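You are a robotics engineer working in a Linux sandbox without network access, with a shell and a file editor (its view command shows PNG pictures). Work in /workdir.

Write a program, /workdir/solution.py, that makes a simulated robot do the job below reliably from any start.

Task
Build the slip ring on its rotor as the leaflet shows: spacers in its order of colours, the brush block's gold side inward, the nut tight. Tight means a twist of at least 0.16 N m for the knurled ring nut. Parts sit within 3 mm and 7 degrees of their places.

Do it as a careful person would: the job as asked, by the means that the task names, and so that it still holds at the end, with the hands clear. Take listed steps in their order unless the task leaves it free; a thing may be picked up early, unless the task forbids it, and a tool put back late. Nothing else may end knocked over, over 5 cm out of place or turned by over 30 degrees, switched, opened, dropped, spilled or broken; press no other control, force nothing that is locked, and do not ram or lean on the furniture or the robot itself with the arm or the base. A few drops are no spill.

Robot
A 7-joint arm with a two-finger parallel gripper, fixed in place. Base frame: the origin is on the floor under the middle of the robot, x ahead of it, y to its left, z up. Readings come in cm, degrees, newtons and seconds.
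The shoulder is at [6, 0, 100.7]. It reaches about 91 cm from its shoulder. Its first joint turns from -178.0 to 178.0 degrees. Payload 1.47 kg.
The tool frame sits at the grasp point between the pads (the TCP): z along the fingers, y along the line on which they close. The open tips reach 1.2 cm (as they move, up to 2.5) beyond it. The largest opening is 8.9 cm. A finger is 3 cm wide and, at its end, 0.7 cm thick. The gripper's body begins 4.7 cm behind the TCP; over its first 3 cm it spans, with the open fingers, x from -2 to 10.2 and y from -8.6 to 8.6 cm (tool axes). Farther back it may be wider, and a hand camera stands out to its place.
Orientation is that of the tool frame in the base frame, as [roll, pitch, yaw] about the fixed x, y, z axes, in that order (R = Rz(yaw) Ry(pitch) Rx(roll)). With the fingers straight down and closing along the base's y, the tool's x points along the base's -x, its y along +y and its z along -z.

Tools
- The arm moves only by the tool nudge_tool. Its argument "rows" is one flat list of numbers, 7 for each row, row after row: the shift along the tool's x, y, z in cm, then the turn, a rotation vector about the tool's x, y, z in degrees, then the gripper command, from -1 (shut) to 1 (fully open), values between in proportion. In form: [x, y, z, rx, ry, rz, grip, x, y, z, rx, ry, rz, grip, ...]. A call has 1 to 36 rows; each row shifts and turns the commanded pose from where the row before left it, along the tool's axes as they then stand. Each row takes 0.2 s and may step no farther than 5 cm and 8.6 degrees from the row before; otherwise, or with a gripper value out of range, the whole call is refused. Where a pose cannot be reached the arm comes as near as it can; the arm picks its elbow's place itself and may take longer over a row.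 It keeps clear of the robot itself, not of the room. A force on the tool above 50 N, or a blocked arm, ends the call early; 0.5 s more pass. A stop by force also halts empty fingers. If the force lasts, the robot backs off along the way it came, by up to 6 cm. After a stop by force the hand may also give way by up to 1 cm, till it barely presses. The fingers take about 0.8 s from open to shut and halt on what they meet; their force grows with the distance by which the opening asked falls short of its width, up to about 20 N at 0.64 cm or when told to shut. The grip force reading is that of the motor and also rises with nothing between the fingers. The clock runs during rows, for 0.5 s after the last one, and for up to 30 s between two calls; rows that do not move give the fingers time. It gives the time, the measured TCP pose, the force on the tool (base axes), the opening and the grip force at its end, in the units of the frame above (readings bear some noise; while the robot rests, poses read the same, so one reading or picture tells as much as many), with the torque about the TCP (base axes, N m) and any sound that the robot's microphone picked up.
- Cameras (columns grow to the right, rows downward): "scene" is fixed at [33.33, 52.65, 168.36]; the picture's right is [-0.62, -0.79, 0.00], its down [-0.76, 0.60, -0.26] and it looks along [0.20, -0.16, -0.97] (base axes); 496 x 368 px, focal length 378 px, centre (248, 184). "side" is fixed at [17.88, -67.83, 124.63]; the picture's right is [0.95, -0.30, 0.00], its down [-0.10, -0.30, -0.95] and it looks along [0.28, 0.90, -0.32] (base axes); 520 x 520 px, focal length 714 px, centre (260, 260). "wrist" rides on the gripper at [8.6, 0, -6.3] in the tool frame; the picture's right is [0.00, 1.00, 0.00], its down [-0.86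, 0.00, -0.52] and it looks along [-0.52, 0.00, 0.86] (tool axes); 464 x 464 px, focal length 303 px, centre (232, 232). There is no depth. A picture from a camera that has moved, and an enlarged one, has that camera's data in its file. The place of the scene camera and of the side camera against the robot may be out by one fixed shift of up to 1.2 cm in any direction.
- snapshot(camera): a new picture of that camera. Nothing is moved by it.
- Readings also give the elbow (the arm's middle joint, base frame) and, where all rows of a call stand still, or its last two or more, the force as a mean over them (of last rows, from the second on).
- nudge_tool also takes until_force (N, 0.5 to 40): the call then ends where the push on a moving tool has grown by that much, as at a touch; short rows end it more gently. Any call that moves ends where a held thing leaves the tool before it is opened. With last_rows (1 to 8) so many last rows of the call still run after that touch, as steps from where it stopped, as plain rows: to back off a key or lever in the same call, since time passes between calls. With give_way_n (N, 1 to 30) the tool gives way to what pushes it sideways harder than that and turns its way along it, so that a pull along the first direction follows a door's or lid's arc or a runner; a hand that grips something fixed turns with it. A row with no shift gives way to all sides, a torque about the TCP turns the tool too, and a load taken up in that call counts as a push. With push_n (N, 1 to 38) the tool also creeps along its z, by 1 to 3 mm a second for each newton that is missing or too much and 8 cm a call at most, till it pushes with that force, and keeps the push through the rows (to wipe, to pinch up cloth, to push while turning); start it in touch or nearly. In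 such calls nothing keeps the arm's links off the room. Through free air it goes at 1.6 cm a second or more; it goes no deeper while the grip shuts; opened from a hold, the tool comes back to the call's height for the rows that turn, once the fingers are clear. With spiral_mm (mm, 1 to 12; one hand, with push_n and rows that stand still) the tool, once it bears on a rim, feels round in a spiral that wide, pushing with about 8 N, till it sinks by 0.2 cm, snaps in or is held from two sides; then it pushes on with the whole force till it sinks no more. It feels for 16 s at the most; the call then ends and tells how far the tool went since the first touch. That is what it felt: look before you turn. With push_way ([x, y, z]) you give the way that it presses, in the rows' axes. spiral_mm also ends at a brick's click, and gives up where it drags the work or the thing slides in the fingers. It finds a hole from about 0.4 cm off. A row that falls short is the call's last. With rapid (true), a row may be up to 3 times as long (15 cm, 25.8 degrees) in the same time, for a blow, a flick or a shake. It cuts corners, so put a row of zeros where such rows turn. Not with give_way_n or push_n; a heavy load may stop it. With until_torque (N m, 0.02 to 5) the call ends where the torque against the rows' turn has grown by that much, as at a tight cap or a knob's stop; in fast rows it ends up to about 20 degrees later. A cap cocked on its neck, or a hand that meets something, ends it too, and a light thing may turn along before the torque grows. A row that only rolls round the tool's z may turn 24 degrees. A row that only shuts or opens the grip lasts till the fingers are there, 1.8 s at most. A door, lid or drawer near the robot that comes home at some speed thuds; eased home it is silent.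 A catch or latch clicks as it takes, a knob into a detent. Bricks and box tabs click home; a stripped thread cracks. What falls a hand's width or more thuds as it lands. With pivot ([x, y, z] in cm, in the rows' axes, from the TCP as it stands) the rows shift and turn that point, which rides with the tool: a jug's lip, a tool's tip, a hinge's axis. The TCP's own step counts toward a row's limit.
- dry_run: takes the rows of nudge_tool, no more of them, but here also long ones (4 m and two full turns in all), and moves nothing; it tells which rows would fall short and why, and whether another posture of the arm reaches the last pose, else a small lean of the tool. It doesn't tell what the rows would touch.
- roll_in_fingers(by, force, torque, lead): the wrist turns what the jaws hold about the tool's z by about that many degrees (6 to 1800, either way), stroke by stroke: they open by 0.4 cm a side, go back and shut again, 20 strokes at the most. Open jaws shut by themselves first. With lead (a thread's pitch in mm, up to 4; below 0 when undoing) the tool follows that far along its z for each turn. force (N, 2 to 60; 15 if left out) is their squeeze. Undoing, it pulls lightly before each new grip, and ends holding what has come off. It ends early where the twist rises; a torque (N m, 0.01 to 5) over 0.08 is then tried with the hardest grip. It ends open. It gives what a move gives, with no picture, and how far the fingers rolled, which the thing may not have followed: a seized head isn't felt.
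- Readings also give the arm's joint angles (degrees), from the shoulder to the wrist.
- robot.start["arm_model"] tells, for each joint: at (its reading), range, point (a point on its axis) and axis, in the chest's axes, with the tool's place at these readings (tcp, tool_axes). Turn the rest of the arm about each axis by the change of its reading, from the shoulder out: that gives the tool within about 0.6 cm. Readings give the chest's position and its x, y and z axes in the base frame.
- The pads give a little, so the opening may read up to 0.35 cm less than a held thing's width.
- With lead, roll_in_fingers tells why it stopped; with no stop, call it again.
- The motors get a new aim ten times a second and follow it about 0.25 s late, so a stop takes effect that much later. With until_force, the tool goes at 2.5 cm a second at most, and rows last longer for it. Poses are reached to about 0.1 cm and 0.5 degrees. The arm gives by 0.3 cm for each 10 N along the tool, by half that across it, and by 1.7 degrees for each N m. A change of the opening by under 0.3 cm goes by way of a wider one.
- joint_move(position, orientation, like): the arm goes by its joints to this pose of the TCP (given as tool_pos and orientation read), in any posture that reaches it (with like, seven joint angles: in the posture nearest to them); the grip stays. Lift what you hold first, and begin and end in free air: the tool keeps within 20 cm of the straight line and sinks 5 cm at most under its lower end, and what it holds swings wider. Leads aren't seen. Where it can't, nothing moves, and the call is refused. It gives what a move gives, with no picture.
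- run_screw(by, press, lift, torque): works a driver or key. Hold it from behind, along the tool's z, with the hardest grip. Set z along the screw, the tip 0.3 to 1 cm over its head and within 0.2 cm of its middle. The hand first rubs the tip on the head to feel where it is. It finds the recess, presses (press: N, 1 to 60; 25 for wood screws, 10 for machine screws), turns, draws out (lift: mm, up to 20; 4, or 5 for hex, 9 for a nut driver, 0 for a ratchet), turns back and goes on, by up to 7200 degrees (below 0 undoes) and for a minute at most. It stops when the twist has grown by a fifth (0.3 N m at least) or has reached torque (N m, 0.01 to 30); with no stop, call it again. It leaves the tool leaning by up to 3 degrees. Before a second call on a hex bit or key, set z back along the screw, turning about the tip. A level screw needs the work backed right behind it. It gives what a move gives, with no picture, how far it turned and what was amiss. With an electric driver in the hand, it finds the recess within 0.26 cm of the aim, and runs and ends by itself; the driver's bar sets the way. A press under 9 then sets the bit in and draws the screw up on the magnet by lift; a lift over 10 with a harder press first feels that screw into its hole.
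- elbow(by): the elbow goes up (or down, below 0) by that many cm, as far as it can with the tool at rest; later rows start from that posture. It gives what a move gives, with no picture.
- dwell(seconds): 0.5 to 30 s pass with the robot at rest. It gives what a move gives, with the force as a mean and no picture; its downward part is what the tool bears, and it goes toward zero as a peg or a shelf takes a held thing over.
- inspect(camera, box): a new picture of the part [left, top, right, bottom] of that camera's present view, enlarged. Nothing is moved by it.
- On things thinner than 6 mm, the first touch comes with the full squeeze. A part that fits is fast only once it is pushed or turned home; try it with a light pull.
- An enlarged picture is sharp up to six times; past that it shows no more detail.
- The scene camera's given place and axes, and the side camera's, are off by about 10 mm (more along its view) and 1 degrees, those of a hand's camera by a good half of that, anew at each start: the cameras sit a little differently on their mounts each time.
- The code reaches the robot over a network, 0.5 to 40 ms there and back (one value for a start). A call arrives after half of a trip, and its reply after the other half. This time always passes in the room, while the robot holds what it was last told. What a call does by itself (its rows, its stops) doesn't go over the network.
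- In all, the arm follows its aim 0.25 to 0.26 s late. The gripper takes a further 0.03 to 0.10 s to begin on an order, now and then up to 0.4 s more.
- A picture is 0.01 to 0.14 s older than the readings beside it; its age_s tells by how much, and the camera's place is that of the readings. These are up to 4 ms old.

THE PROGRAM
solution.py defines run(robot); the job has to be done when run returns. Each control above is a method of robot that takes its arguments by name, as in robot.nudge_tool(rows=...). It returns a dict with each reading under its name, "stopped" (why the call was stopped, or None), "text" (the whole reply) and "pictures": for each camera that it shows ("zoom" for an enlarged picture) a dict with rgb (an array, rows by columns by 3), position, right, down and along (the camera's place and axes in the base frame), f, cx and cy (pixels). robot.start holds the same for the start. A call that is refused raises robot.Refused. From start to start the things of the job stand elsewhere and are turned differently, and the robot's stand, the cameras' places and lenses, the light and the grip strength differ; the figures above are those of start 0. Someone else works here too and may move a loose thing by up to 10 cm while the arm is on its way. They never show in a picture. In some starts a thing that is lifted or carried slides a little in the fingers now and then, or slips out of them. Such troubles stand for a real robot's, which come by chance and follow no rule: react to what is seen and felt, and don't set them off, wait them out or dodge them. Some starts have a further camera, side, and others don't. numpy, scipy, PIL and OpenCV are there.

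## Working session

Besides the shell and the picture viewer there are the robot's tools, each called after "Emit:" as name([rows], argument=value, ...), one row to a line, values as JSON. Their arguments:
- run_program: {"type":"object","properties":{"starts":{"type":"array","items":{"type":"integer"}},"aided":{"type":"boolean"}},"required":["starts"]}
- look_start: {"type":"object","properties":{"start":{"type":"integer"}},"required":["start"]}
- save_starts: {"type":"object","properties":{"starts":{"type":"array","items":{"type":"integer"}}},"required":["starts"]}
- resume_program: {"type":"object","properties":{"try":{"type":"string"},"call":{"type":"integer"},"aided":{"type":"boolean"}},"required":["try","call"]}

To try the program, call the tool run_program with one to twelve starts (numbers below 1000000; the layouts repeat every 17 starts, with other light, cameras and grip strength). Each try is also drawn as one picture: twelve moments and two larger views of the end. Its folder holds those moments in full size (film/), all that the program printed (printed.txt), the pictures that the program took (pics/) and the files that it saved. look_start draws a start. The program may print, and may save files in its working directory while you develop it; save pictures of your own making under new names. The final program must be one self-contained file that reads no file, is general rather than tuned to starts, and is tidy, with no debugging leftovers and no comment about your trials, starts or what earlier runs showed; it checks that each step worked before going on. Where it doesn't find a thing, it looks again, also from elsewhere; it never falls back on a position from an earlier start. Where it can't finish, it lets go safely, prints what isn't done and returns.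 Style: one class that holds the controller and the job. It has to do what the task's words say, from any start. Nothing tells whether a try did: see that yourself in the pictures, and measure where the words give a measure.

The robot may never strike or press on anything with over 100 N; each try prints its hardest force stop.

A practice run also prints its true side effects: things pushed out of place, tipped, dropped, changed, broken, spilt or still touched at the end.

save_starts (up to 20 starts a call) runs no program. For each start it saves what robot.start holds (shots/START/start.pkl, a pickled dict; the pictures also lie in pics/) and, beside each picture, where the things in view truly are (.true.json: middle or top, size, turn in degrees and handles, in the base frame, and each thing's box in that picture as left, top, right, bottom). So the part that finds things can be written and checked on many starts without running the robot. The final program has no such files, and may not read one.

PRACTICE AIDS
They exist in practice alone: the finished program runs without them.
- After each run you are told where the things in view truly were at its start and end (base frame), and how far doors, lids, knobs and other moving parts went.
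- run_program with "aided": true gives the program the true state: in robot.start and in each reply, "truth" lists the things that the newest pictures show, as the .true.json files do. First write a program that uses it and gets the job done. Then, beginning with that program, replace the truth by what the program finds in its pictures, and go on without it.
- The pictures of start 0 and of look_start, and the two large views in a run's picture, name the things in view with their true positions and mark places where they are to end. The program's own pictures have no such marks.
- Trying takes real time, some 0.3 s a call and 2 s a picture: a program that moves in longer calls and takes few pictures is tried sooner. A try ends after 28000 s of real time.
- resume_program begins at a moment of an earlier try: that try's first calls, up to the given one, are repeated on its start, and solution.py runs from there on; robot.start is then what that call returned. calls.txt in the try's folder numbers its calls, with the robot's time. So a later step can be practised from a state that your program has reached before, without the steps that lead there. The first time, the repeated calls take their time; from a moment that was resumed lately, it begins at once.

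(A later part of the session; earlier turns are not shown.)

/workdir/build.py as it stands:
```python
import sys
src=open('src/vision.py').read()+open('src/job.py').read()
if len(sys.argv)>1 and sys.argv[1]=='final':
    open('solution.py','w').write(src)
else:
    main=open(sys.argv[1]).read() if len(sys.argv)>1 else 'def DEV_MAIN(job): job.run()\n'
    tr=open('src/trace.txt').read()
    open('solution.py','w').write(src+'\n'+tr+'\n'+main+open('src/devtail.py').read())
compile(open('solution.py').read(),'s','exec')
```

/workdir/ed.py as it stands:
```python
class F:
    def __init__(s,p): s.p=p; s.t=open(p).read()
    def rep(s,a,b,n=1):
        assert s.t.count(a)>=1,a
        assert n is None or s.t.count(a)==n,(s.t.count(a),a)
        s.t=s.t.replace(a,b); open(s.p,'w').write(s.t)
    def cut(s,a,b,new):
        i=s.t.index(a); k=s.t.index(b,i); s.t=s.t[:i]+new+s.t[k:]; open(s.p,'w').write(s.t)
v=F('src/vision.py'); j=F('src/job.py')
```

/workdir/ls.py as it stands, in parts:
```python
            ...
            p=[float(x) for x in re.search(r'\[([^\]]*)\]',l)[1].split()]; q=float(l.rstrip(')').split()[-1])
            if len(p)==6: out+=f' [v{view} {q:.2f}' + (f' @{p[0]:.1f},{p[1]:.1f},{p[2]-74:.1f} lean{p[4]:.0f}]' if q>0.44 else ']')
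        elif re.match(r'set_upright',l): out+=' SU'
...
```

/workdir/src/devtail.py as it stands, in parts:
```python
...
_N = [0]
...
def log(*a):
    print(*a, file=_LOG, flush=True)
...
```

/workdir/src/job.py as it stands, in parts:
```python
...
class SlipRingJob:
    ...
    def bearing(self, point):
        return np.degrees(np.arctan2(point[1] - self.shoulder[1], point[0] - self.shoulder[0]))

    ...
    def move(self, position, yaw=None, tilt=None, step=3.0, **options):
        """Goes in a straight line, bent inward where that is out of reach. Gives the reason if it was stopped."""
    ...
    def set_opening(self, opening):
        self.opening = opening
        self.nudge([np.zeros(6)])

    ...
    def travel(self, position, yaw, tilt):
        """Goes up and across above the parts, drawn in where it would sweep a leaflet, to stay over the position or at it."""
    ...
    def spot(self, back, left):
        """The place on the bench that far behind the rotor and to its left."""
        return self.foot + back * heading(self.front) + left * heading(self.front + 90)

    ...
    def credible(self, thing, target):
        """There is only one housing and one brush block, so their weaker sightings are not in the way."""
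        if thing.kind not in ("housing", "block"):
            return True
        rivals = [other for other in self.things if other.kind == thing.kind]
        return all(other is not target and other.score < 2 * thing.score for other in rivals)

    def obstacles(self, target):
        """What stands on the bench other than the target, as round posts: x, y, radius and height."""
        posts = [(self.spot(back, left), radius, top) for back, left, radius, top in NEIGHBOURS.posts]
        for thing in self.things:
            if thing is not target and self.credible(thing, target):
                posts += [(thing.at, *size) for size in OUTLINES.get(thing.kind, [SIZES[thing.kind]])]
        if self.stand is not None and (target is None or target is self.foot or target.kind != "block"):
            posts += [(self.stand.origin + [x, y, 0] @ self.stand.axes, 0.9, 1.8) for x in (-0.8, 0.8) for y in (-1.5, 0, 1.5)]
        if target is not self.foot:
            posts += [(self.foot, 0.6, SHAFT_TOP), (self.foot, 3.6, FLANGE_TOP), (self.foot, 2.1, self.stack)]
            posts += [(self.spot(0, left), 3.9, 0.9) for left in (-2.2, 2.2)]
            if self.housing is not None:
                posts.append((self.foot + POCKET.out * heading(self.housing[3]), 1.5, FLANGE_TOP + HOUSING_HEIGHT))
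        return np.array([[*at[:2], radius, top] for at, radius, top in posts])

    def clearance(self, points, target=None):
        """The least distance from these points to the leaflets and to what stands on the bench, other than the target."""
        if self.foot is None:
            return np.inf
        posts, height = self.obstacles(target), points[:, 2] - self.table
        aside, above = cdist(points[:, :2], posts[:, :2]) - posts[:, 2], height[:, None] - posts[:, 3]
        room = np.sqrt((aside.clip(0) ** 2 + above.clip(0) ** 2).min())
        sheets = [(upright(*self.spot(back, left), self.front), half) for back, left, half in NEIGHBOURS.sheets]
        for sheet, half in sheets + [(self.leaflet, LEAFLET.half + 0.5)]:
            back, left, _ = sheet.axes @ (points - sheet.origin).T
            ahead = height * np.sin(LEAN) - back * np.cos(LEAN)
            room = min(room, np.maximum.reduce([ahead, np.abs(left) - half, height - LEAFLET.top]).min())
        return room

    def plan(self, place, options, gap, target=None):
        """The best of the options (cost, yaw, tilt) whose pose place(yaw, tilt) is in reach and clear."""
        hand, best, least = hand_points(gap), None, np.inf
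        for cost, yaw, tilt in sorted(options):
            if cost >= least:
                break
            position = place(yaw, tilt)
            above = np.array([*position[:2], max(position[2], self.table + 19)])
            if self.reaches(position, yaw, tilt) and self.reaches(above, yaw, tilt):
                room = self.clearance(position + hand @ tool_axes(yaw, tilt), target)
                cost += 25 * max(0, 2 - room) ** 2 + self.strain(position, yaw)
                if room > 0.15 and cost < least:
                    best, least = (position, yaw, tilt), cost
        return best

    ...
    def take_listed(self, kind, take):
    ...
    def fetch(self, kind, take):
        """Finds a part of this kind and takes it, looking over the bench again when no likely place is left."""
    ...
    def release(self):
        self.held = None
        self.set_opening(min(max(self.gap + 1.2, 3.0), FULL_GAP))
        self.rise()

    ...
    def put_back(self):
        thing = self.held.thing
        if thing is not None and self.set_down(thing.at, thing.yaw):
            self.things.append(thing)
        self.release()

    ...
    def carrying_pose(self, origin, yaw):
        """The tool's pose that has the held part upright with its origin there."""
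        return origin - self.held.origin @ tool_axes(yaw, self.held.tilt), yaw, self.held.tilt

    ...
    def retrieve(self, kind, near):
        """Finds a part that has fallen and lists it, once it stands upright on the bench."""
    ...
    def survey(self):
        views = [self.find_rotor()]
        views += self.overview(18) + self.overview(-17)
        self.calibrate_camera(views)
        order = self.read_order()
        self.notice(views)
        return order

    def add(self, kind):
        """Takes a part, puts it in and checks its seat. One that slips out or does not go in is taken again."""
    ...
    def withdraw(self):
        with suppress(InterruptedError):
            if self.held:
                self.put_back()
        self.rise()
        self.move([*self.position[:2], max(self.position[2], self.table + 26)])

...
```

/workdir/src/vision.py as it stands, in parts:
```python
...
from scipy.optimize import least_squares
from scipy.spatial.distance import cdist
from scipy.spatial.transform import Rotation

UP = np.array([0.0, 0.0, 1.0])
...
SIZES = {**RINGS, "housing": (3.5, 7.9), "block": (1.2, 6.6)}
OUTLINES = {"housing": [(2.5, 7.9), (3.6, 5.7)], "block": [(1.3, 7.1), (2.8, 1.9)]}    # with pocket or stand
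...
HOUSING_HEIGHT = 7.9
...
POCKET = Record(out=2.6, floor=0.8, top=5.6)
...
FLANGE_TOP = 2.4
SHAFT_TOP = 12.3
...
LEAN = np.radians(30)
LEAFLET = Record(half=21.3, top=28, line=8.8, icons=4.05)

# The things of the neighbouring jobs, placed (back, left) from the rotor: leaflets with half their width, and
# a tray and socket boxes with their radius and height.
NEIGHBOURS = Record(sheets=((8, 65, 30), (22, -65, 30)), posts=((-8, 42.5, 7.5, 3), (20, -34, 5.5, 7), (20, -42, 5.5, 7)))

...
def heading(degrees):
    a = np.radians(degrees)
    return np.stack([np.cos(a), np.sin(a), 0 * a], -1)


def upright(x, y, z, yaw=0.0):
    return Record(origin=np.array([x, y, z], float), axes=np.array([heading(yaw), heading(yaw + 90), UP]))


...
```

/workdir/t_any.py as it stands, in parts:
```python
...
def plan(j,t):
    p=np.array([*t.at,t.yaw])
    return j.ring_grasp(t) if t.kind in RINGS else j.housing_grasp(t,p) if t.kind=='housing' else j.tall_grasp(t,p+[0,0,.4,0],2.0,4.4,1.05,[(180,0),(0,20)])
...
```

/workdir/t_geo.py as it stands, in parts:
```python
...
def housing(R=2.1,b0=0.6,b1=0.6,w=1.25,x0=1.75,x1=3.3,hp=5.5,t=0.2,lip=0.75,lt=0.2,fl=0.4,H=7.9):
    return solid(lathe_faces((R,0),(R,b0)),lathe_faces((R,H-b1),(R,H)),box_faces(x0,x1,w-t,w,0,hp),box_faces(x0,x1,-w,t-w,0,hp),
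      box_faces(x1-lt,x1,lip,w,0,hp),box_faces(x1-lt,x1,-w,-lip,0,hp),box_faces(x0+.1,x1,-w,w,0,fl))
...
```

View /workdir/v/a.png

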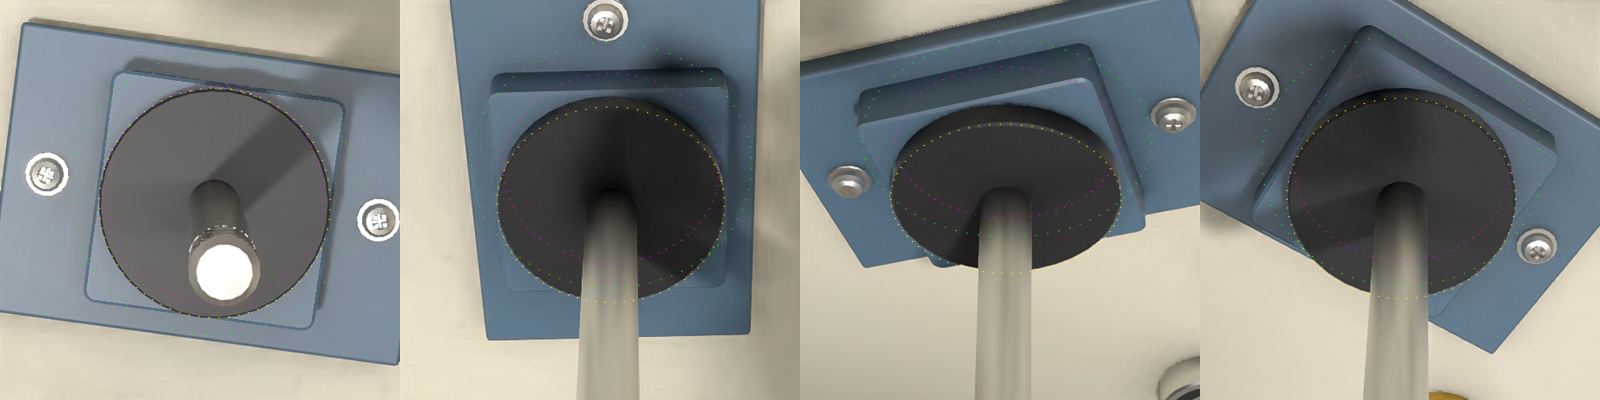

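```bash
cd /workdir && python3 - <<'E'
from ed import *
v.rep('''# The things of the neighbouring jobs, placed (back, left) from the rotor: leaflets with half their width, and
# a tray and socket boxes with their radius and height.
NEIGHBOURS = Record(sheets=((8, 65, 30), (22, -65, 30)), posts=((-8, 42.5, 7.5, 3), (20, -34, 5.5, 7), (20, -42, 5.5, 7)))''',
'''# What stands round the rotor, placed (back, left) from it. Boxes have half their depth and width, and their height:
# the holder's plate and socket, then a tray and a row of sockets of the neighbouring jobs, whose leaflets follow.
FIXED_BOXES = ((0, 0, 3.5, 5, 0.5), (0, 0, 2.9, 2.9, 1.8), (-8, 42.5, 5.5, 7, 3), (20, -49, 5, 20, 7))
OTHER_LEAFLETS = ((8, 57), (22, -57))''')
v.rep('''from scipy.spatial.distance import cdist
''','')
j.cut('''    def obstacles(self''','''    def plan(self''','''    def clearance(self, points, target=None):
        """The least distance from these points to what stands on the bench, other than the target."""
        if self.foot is None:
            return np.inf
        posts = [(thing.at, *size) for thing in self.things if thing is not target and self.credible(thing, target)
                 for size in OUTLINES.get(thing.kind, [SIZES[thing.kind]])]
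        boxes = [(upright(*self.spot(back, left), self.front), *size) for back, left, *size in FIXED_BOXES]
        if self.stand is not None and getattr(target, "kind", None) != "block":
            boxes.append((self.stand, 1.7, 2.3, 1.8))
        if target is not self.foot:
            posts += [(self.foot, 0.6, SHAFT_TOP), (self.foot, 2.7, FLANGE_TOP), (self.foot, 2.1, self.stack)]
            if self.housing is not None:
                posts.append((self.foot + POCKET.out * heading(self.housing[3]), 1.5, FLANGE_TOP + HOUSING_HEIGHT))
        height = points[:, 2] - self.table
        gaps = [(np.hypot(*(points - at).T[:2]) - radius, top) for at, radius, top in posts]
        for pose, depth, width, top in boxes:
            back, left, _ = np.abs(pose.axes @ (points - pose.origin).T)
            gaps.append((np.hypot((back - depth).clip(0), (left - width).clip(0)), top))
        room = np.sqrt(min((aside.clip(0) ** 2 + (height - top).clip(0) ** 2).min() for aside, top in gaps))
        for sheet in [self.leaflet] + [upright(*self.spot(*place), self.front) for place in OTHER_LEAFLETS]:
            back, left, _ = sheet.axes @ (points - sheet.origin).T
            ahead = height * np.sin(LEAN) - back * np.cos(LEAN)
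            room = min(room, np.maximum.reduce([ahead, np.abs(left) - LEAFLET.half - 0.5, height - LEAFLET.top]).min())
        return room

''')
E
python3 t_any.py 34 | tail -3
cat > d_near.py <<'E'
def drop(job, kind, back, left, height=None):
    take = {"housing": job.take_housing, "block": job.take_block}.get(kind, job.take_ring)
    if not job.fetch(kind, take): print("nofetch", kind); return
    log("==== SLIP", kind, back, left)
    with suppress(InterruptedError):
        job.move(job.position + 2 * UP, step=0.5)
        job.travel(*job.carrying_pose(job.spot(back, left), job.bearing(job.foot)))
    near = job.position
    job.held = None; job.set_opening(job.gap + 1.5); job.release()
    t0 = _N[0]
    try:
        job.retrieve(kind, near); t = job.things[-1]
        ok = job.take_listed(kind, take)
        print(kind, "ok" if ok else "NOTAKE", _N[0] - t0, end="; ")
        with suppress(InterruptedError):
            if ok: job.put_back()
    except RuntimeError as e:
        print(kind, "FAIL", e, end="; ")
    log("add(x)")
def DEV_MAIN(job):
    rng = np.random.default_rng(int(abs(job.robot.start["pictures"]["wrist"]["rgb"].sum())))
    job.survey()
    for kind in ("red", "purple", "green", "blue", "nut", "cover", "block"):
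        r, a = rng.uniform(1.2, 5.5), rng.uniform(0, 360)
        drop(job, kind, *(r * heading(a)[:2]).round(1))
    job.withdraw()
E
python3 build.py d_near.py
```

```text
housing [-10.3 -27.5  39. ] [12. 13. 71.]
block [ -8.2 -24.   50.9] [ 13.2 -10.5  73.6]
Counter({True: 34}) 26.508400201797485
```

Emit:
run_program(starts=[118,120,124,129])

```text
start 118: the program ran to its end; ended at 1991 s after 549 calls; force stops 0; side effects: sr red on the floor; picture: runs/021_start118/film.png
truly, at the start (base frame, cm): ball bearing middle [44.2, 23.1, 74.5], turned 159.0 degrees; red spacer middle [46.1, 51.6, 74.4], turned 64.0 degrees; brass contact ring middle [34.0, 67.8, 74.4], turned 180.0 degrees; purple spacer middle [52.0, 40.6, 74.4], turned 82.0 degrees; brass contact ring middle [49.9, 31.4, 74.4], turned 123.0 degrees; green spacer middle [21.9, 56.9, 74.4], turned -55.0 degrees; brass contact ring middle [28.7, 51.7, 74.4], turned -64.0 degrees; blue spacer middle [31.5, 57.0, 74.4], turned -46.0 degrees; ball bearing middle [16.9, 50.0, 74.5], turned 145.0 degrees; clear housing middle [39.3, 54.8, 77.9], turned -23.0 degrees; orange brush block middle [54.5, 17.6, 77.7], turned -16.0 degrees; end cover middle [34.8, 32.8, 74.4], turned -30.0 degrees; knurled ring nut middle [29.9, 45.0, 74.6], turned 104.0 degrees; slip ring rotor middle [41.4, 38.5, 80.4], turned -45.0 degrees; scrap tray middle [5.3, 62.6, 75.4], turned -45.0 degrees; leaflet middle [60.7, 57.9, 87.3], turned -45.0 degrees
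truly, at the end (base frame, cm): ball bearing middle [44.2, 23.1, 74.5], turned 159.0 degrees; red spacer middle [22.1, -20.0, 0.4], turned 37.0 degrees; brass contact ring middle [34.0, 67.8, 74.4], turned 180.0 degrees; purple spacer middle [49.3, 46.6, 74.4], turned -9.0 degrees; brass contact ring middle [49.9, 31.4, 74.4], turned 123.0 degrees; green spacer middle [50.2, 39.4, 74.4], turned -88.0 degrees; brass contact ring middle [28.7, 51.7, 74.4], turned -64.0 degrees; blue spacer middle [59.1, 26.5, 74.4], turned 59.0 degrees; ball bearing middle [16.9, 50.0, 74.5], turned 145.0 degrees; clear housing middle [39.3, 54.8, 77.9], turned -23.0 degrees; orange brush block middle [27.9, 43.4, 77.3], turned -27.0 degrees; end cover middle [35.5, 33.2, 74.4], turned 138.0 degrees; knurled ring nut middle [36.7, 29.0, 74.6], turned 169.0 degrees; slip ring rotor middle [41.4, 38.5, 80.4], turned -45.0 degrees; scrap tray middle [5.3, 62.6, 75.4], turned -45.0 degrees; leaflet middle [60.7, 57.9, 87.3], turned -45.0 degrees
red FAIL it was not found; purple ok 18; green ok 18; blue ok 91; nut ok 18; cover ok 18; block ok 72;

start 120: the program ran to its end; ended at 6841 s after 1288 calls; force stops 0; side effects: sr cover on the floor; picture: runs/021_start120/film.png
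truly, at the start (base frame, cm): ball bearing middle [28.5, 31.4, 74.5], turned 9.0 degrees; red spacer middle [50.6, 30.5, 74.4], turned -163.0 degrees; brass contact ring middle [35.0, 44.3, 74.4], turned 167.0 degrees; purple spacer middle [15.5, 45.1, 74.4], turned -66.0 degrees; brass contact ring middle [48.9, 42.3, 74.4], turned -71.0 degrees; green spacer middle [24.1, 58.3, 74.4], turned 166.0 degrees; brass contact ring middle [20.9, 53.0, 74.4], turned -34.0 degrees; blue spacer middle [29.3, 47.3, 74.4], turned -65.0 degrees; ball bearing middle [14.0, 52.0, 74.5], turned 37.0 degrees; clear housing middle [57.0, 15.3, 77.9], turned 138.0 degrees; orange brush block middle [59.2, 25.5, 77.7], turned -42.0 degrees; end cover middle [39.6, 49.4, 74.4], turned 81.0 degrees; knurled ring nut middle [43.0, 25.4, 74.6], turned -76.0 degrees; scrap tray middle [1.8, 59.0, 75.4], turned -45.0 degrees; slip ring rotor middle [37.8, 35.0, 80.4], turned -45.0 degrees
truly, at the end (base frame, cm): ball bearing middle [28.5, 31.4, 74.5], turned 9.0 degrees; red spacer middle [29.2, 47.0, 75.2], turned -153.0 degrees; brass contact ring middle [34.9, 44.4, 74.4], turned 167.0 degrees; purple spacer middle [45.3, 28.5, 74.4], turned 176.0 degrees; brass contact ring middle [48.9, 42.3, 74.4], turned -71.0 degrees; green spacer middle [52.8, 26.8, 74.4], turned 88.0 degrees; brass contact ring middle [20.9, 53.0, 74.4], turned -34.0 degrees; blue spacer middle [29.0, 47.8, 74.4], turned -62.0 degrees; ball bearing middle [14.0, 52.0, 74.5], turned 37.0 degrees; clear housing middle [57.0, 15.3, 77.9], turned 138.0 degrees; orange brush block middle [29.3, 56.3, 77.3], turned -22.0 degrees; end cover middle [29.1, -8.7, 0.4], turned 167.0 degrees; knurled ring nut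 middle [21.5, 42.9, 74.6], turned 98.0 degrees; slip ring rotor middle [37.8, 35.0, 80.4], turned -45.0 degrees; leaflet middle [57.2, 54.4, 87.3], turned -45.0 degrees; scrap tray middle [1.8, 59.0, 75.4], turned -45.0 degrees
red FAIL it has fallen and could not be set upright; purple ok 21; green ok 20; nofetch blue
nut ok 46; cover FAIL it was not found; block ok 46;

start 124: the program ran to its end; ended at 3093 s after 774 calls; force stops 0; side effects: sr red on the floor; picture: runs/021_start124/film.png
truly, at the start (base frame, cm): ball bearing middle [18.9, 55.8, 74.5], turned -164.0 degrees; red spacer middle [32.7, 39.0, 74.4], turned -90.0 degrees; brass contact ring middle [40.2, 74.7, 74.4], turned 14.0 degrees; purple spacer middle [53.3, 49.2, 74.4], turned 19.0 degrees; brass contact ring middle [32.7, 60.4, 74.4], turned 89.0 degrees; green spacer middle [58.9, 45.6, 74.4], turned -123.0 degrees; brass contact ring middle [32.2, 48.0, 74.4], turned 154.0 degrees; blue spacer middle [35.6, 67.8, 74.4], turned 51.0 degrees; ball bearing middle [41.6, 52.4, 74.5], turned -27.0 degrees; clear housing middle [50.8, 26.9, 77.9], turned -140.0 degrees; orange brush block middle [62.9, 31.8, 77.7], turned -15.0 degrees; end cover middle [56.1, 15.8, 74.4], turned 131.0 degrees; knurled ring nut middle [56.5, 35.6, 74.6], turned -61.0 degrees; slip ring rotor middle [44.9, 42.1, 80.4], turned -45.0 degrees; brush stand middle [62.9, 31.8, 74.9], turned -15.0 degrees
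truly, at the end (base frame, cm): ball bearing middle [18.9, 55.8, 74.5], turned -164.0 degrees; red spacer middle [19.5, 46.7, 0.4], turned 7.0 degrees; brass contact ring middle [40.2, 74.7, 74.4], turned 14.0 degrees; purple spacer middle [35.3, 48.1, 74.4], turned 70.0 degrees; brass contact ring middle [32.7, 60.4, 74.4], turned 89.0 degrees; green spacer middle [60.9, 27.7, 74.4], turned 144.0 degrees; brass contact ring middle [32.2, 48.0, 74.4], turned 154.0 degrees; blue spacer middle [48.7, 31.5, 74.4], turned 47.0 degrees; ball bearing middle [41.6, 52.4, 74.5], turned -27.0 degrees; clear housing middle [50.8, 26.9, 77.9], turned -140.0 degrees; orange brush block middle [25.8, 52.7, 77.3], turned -22.0 degrees; end cover middle [56.6, 52.5, 74.4], turned 38.0 degrees; knurled ring nut middle [54.4, 55.7, 75.5], turned -86.0 degrees; slip ring rotor middle [44.9, 42.1, 80.4], turned -45.0 degrees; scrap tray middle [8.8, 66.1, 75.4], turned -45.0 degrees; black clamp knob middle [-2.5, 76.0, 83.2], turned -45.0 degrees
red FAIL it has fallen and could not be set upright; purple ok 18; green ok 18; blue NOTAKE 47; nut FAIL it has fallen and could not be set upright; cover NOTAKE 10; block ok 46;

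start 129: the program ran to its end; ended at 1809 s after 544 calls; force stops 0; side effects: none; picture: runs/021_start129/film.png
truly, at the start (base frame, cm): ball bearing middle [34.5, -21.3, 74.5], turned 152.0 degrees; red spacer middle [28.7, -33.1, 74.4], turned 154.0 degrees; brass contact ring middle [37.7, -41.9, 74.4], turned -91.0 degrees; purple spacer middle [20.2, -36.4, 74.4], turned -46.0 degrees; brass contact ring middle [22.6, -31.0, 74.4], turned 123.0 degrees; green spacer middle [41.9, -36.3, 74.4], turned -100.0 degrees; brass contact ring middle [51.3, -29.1, 74.4], turned -59.0 degrees; blue spacer middle [46.8, -23.1, 74.4], turned 33.0 degrees; ball bearing middle [15.1, -43.5, 74.5], turned -54.0 degrees; clear housing middle [33.5, -53.8, 77.9], turned -85.0 degrees; orange brush block middle [17.7, -50.7, 77.7], turned -173.0 degrees; end cover middle [6.7, -60.9, 74.4], turned -32.0 degrees; knurled ring nut middle [5.9, -52.7, 74.6], turned 9.0 degrees; slip ring rotor middle [27.9, -44.9, 80.4], turned -135.0 degrees; brush stand middle [17.7, -50.7, 74.9], turned -173.0 degrees; leaflet middle [44.7, -65.2, 87.3], turned -133.0 degrees
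truly, at the end (base frame, cm): ball bearing middle [34.5, -21.3, 74.5], turned 152.0 degrees; red spacer middle [15.9, -62.6, 74.4], turned 77.0 degrees; brass contact ring middle [38.9, -48.9, 74.4], turned -95.0 degrees; purple spacer middle [36.8, -37.2, 74.4], turned -30.0 degrees; brass contact ring middle [22.6, -31.0, 74.4], turned 123.0 degrees; green spacer middle [34.7, -30.0, 74.4], turned 26.0 degrees; brass contact ring middle [51.3, -29.1, 74.4], turned -59.0 degrees; blue spacer middle [32.7, -40.1, 74.4], turned -84.0 degrees; ball bearing middle [15.1, -43.5, 74.5], turned -54.0 degrees; clear housing middle [33.5, -53.8, 77.9], turned -85.0 degrees; orange brush block middle [37.7, -51.0, 74.8], turned 72.0 degrees; end cover middle [35.7, -47.4, 74.4], turned 64.0 degrees; knurled ring nut middle [37.7, -55.7, 75.5], turned 98.0 degrees; slip ring rotor middle [27.9, -44.9, 80.4], turned -135.0 degrees; leaflet middle [44.7, -65.2, 87.3], turned -133.0 degrees; brush stand middle [17.7, -50.7, 74.9], turned -173.0 degrees
red ok 42; purple ok 18; green ok 18; blue ok 18; nut FAIL it has fallen and could not be set upright; cover ok 20; block FAIL it has fallen and could not be set upright;
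```

```bash
cd /workdir && sed -i 's/if len(p)==6: out+=/if len(p)==6 and (q>0.55 or "ALL" in __import__("os").environ): out+=/' ls.py && python3 ls.py 021 | cut -c1-620; ls -la runs/021*/views.pkl
```

```text
== 021_start118 red FAIL it was not found; purple ok 18; green ok 18; blue ok 91; nut ok 18; cover ok 18; block ok 72;

L61 SLIP red -2.8 -2.0: [v29 0.58 @40.4,52.3,2.0 lean89] [v34 0.59 @32.3,22.9,1.7 lean60] [v43 0.67 @38.3,36.9,1.3 lean62] [v47 0.61 @39.9,52.3,1.5 lean90] [v48 0.61 @37.8,53.3,2.0 lean90] [v51 0.61 @39.5,15.8,1.3 lean61] [v62 0.57 @32.8,22.5,1.7 lean59] [v65 0.66 @25.0,30.7,1.8 lean75] [v68 0.58 @28.2,27.2,1.5 lean62] [v79 0.57 @36.4,19.1,1.4 lean63] [v85 0.57 @37.0,53.7,2.0 lean90] DONE
L291 SLIP purple 3.9 3.5: [v93 0.96 @49.3,46.7,0.3 lean-2] retrieve put_back DONE
L356 SLIP green 2.2 -1.8: [v102 0.98 @50.2,39.5,0.4 lean-2] retrieve put_back DONE
L421 SLIP blue -1.7 0.5: [v120 0.60 @36.2,19.7,1.6 lean77] [v123 0.68 @31.3,24.1,1.5 lean64] [v134 0.92 @34.4,35.2,0.9 lean26] SU [v139 0.94 @59.1,26.5,0.5 lean-1] retrieve put_back DONE
L590 SLIP nut -4.4 -2.2: [v148 0.90 @36.7,29.0,0.6 lean1] retrieve put_back DONE
L655 SLIP cover -2.8 1.2: [v157 0.82 @33.0,32.8,0.4 lean0] retrieve
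L692 REAL SLIP: DONE
L722 SLIP block 1.8 1.5: [v169 0.93 @45.9,50.8,0.4 lean89] SU [v174 0.82 @28.0,43.4,0.4 lean90] SU [v179 0.67 @27.9,43.5,3.3 lean0] retrieve [v181 0.76 @27.9,43.4,-0.1 lean-0] put_back DONE
== 021_start120 red FAIL it has fallen and could not be set upright; purple ok 21; green ok 20; nofetch blue
nut ok 46; cover FAIL it was not found; block ok 46;

L65 SLIP red 0.8 3.7: [v27 0.70 @41.0,35.9,1.3 lean66] [v28 0.63 @41.0,35.8,1.4 lean65] [v31 0.64 @40.4,33.2,1.4 lean56] [v33 0.60 @40.4,33.2,1.4 lean56] [v41 0.63 @26.9,21.2,1.5 lean63] [v45 0.67 @42.2,55.5,1.2 lean60] [v46 0.56 @42.1,55.6,1.3 lean60] [v55 0.70 @29.9,18.3,1.5 lean62] [v56 0.58 @29.9,18.4,1.4 lean62] [v64 0.67 @21.8,26.7,1.0 lean62] [v72 0.62 @49.0,48.7,1.4 lean72] [v73 0.61 @49.1,48.6,1.3 lean65] [v76 0.64 @23.0,25.7,1.5 lean74] [v77 0.56 @22.9,25.7,1.5 lean74] [v88 0.71 @37.3,30.4,1.4 lean73] [v89 0.56 @37.3,30.3,1.5 lean73] [v94 0.79 @27.8,20.4,1.6 lean63] !grasp(v94) SU [v99 0.71 @29.0,19.0,1
L1213 SLIP purple 0.8 -1.8: [v389 0.98 @43.9,29.7,0.3 lean-1] retrieve put_back DONE
L1285 SLIP green 1.8 -2.5: [v398 0.98 @52.7,26.8,0.3 lean-1] retrieve put_back DONE
L1387 SLIP nut 1.8 5.1: [v420 0.93 @34.6,40.8,0.8 lean14] SU [v425 0.96 @21.5,42.9,0.5 lean2] retrieve put_back DONE
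L1491 SLIP cover -2.3 -1.1: [v440 0.67 @29.2,20.1,1.8 lean72] [v444 0.60 @22.0,25.9,1.7 lean62] [v448 0.57 @33.8,14.0,1.8 lean62] [v452 0.58 @55.1,16.0,2.6 lean90] [v456 0.67 @32.2,16.2,2.2 lean75] [v457 0.57 @32.1,16.3,2.0 lean75] [v468 0.64 @29.5,18.5,1.7 lean63] [v471 0.59 @20.7,27.1,1.7 lean62] [v474 0.59 @24.6,23.2,1.9 lean61] [v479 0.58 @58.0,39.1,2.1 lean63] [v493 0.59 @34.6,13.1,1.8 lean62] [v498 0.61 @48.9,48.6,1.8 lean64] [v507 0.59 @37.8,29.6,2.1 lean72] [v510 0.64 @26.8,20.9,2.0 lean74] DONE
L1785 SLIP block 1.2 -0.3: [v527 0.81 @44.5,31.8,0.6 lean91] SU [v532 0.90 @29.2,56.2,3.3 lean-0] retrieve [v534 0.96 @29.2,56.2,-0.1 lean0] put_back DONE
== 021_start124 ould not be set upright; purple ok 18; green ok 18; blue NOTAKE 47; nut FAIL it has fallen and could not be set upright; cover NOTAKE 10; block ok 46;

L61 SLIP red -2.4 2.7: [v25 0.57 @62.2,33.3,1.5 lean91] [v28 0.56 @48.1,43.0,1.2 lean65] [v34 0.59 @48.5,28.1,1.5 lean89] [v35 0.59 @48.5,28.1,1.6 lean88] [v38 0.59 @52.3,28.2,2.1 lean89] [v42 0.73 @34.2,28.3,1.5 lean64] !grasp(v42) SU [v47 0.73 @34.8,27.6,1.6 lean63] !grasp(v47) SU [v54 0.56 @30.7,31.8,1.6 lean62] [v57 0.58 @40.3,22.0,1.4 lean58] [v60 0.74 @42.5,39.4,1.3 lean74] SU [v65 0.57 @49.8,29.5,2.1 lean89] [v69 0.75 @43.1,39.0,1.4 lean64] SU [v74 0.56 @49.0,28.7,2.1 lean89] [v75 0.56 @48.5,28.0,1.5 lean89] [v80 0.76 @43.1,38.9,1.5 lean64] SU [v85 0.63 @49.5,26.6,1.6 lean90] [v86 0.62 @48.8,26.6,1.4 lean8
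L529 SLIP purple -2.6 4.1: [v153 0.95 @35.3,48.1,0.3 lean-1] retrieve put_back DONE
L595 SLIP green 1.1 -5.3: [v162 0.99 @60.8,27.6,0.3 lean-1] retrieve put_back DONE
L661 SLIP blue -0.5 -2.5: [v171 0.80 @48.7,31.5,0.4 lean-1] retrieve !take_ring(v174) !take_ring(v177) !take_ring(v180) !take_ring(v183) !take_ring(v186) !take_ring(v189) DONE
L772 SLIP nut 4.1 -1.4: [v196 0.57 @47.8,42.8,1.6 lean66] [v199 0.85 @54.4,55.8,1.4 lean91] SU [v204 0.82 @54.4,55.7,1.4 lean92] SU [v209 0.83 @54.4,55.7,1.4 lean90] SU [v214 0.80 @54.4,55.7,1.3 lean90] SU [v219 0.57 @48.5,42.2,1.5 lean68] [v225 0.56 @62.3,33.1,1.4 lean93] [v239 0.81 @54.4,55.7,1.4 lean90] SU [v244 0.86 @54.4,55.7,1.4 lean90] SU [v249 0.77 @54.4,55.7,1.4 lean90] SU [v254 0.88 @54.5,55.8,1.5 lean92] SU [v259 0.82 @54.4,55.7,1.4 lean90] SU DONE
L1039 SLIP cover 3.5 -0.3: [v271 0.92 @56.6,52.5,0.3 lean1] retrieve noplan !approach(v271) !take_ring(v271) noplan !approach(v271) !take_ring(v271) noplan !approach(v271) !take_ring(v271) DONE
L1097 SLIP block 0.8 5.3: [v281 0.85 @37.2,53.5,0.4 lean91] SU [v286 0.65 @25.8,52.8,3.2 lean-1] retrieve [v288 0.74 @25.8,52.8,-0.1 lean0] put_back DONE
== 021_start129  18; green ok 18; blue ok 18; nut FAIL it has fallen and could not be set upright; cover ok 20; block FAIL it has fallen and could not be set upright;

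L61 SLIP red -2.6 -1.6: [v21 0.95 @12.8,-44.1,1.0 lean28] SU [v26 0.95 @15.9,-62.7,0.4 lean1] retrieve put_back DONE
L161 SLIP purple 0.8 4.0: [v35 0.96 @36.3,-37.8,0.4 lean-1] retrieve put_back DONE
L227 SLIP green -1.9 4.4: [v44 0.94 @34.6,-30.1,0.4 lean-1] retrieve put_back DONE
L292 SLIP blue 1.3 3.7: [v53 0.94 @32.7,-40.0,0.4 lean1] retrieve put_back DONE
L360 SLIP nut 2.5 2.0: [v69 0.59 @37.6,-54.5,1.4 lean90] [v70 0.73 @37.5,-54.5,1.5 lean92] SU [v75 0.69 @37.5,-54.5,1.4 lean91] [v76 0.72 @37.6,-54.5,1.5 lean91] SU [v81 0.68 @37.5,-54.5,1.5 lean89] [v82 0.67 @37.6,-54.5,1.5 lean90] [v83 0.73 @37.5,-54.5,1.4 lean92] SU [v88 0.57 @39.1,-55.5,1.4 lean75] [v89 0.76 @37.5,-54.5,1.4 lean88] SU [v94 0.65 @39.1,-55.6,1.6 lean73] [v95 0.75 @37.5,-54.5,1.5 lean88] SU [v100 0.71 @37.5,-54.4,1.5 lean89] [v101 0.75 @37.5,-54.5,1.5 lean91] SU [v106 0.75 @37.5,-54.5,1.4 lean91] SU [v111 0.63 @30.8,-54.1,2.2 lean90] [v112 0.57 @30.8,-54.1,2.2 lean90] [v117 0.61 @38.7,-56.1,1.5 
L597 SLIP cover 4.8 1.7: [v131 0.87 @35.8,-47.4,0.4 lean1] retrieve put_back DONE
L672 SLIP block 4.4 2.3: [v142 0.80 @37.7,-51.1,0.8 lean91] SU [v147 0.82 @37.7,-51.1,0.8 lean91] SU [v152 0.87 @37.7,-51.1,0.8 lean89] SU [v157 0.81 @37.7,-51.1,0.8 lean89] SU [v162 0.82 @37.7,-51.1,0.8 lean89] SU [v167 0.85 @37.6,-51.0,0.8 lean91] SU [v172 0.84 @37.7,-51.1,0.8 lean91] SU [v177 0.87 @37.7,-51.1,0.8 lean91] SU [v182 0.86 @37.7,-51.1,0.8 lean89] SU DONE
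-rw-r--r-- 1 agent agent  45688501 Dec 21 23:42 runs/021_start118/views.pkl
-rw-r--r-- 1 agent agent 145944962 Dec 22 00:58 runs/021_start120/views.pkl
-rw-r--r-- 1 agent agent  77835804 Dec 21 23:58 runs/021_start124/views.pkl
-rw-r--r-- 1 agent agent  50925865 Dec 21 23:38 runs/021_start129/views.pkl
```

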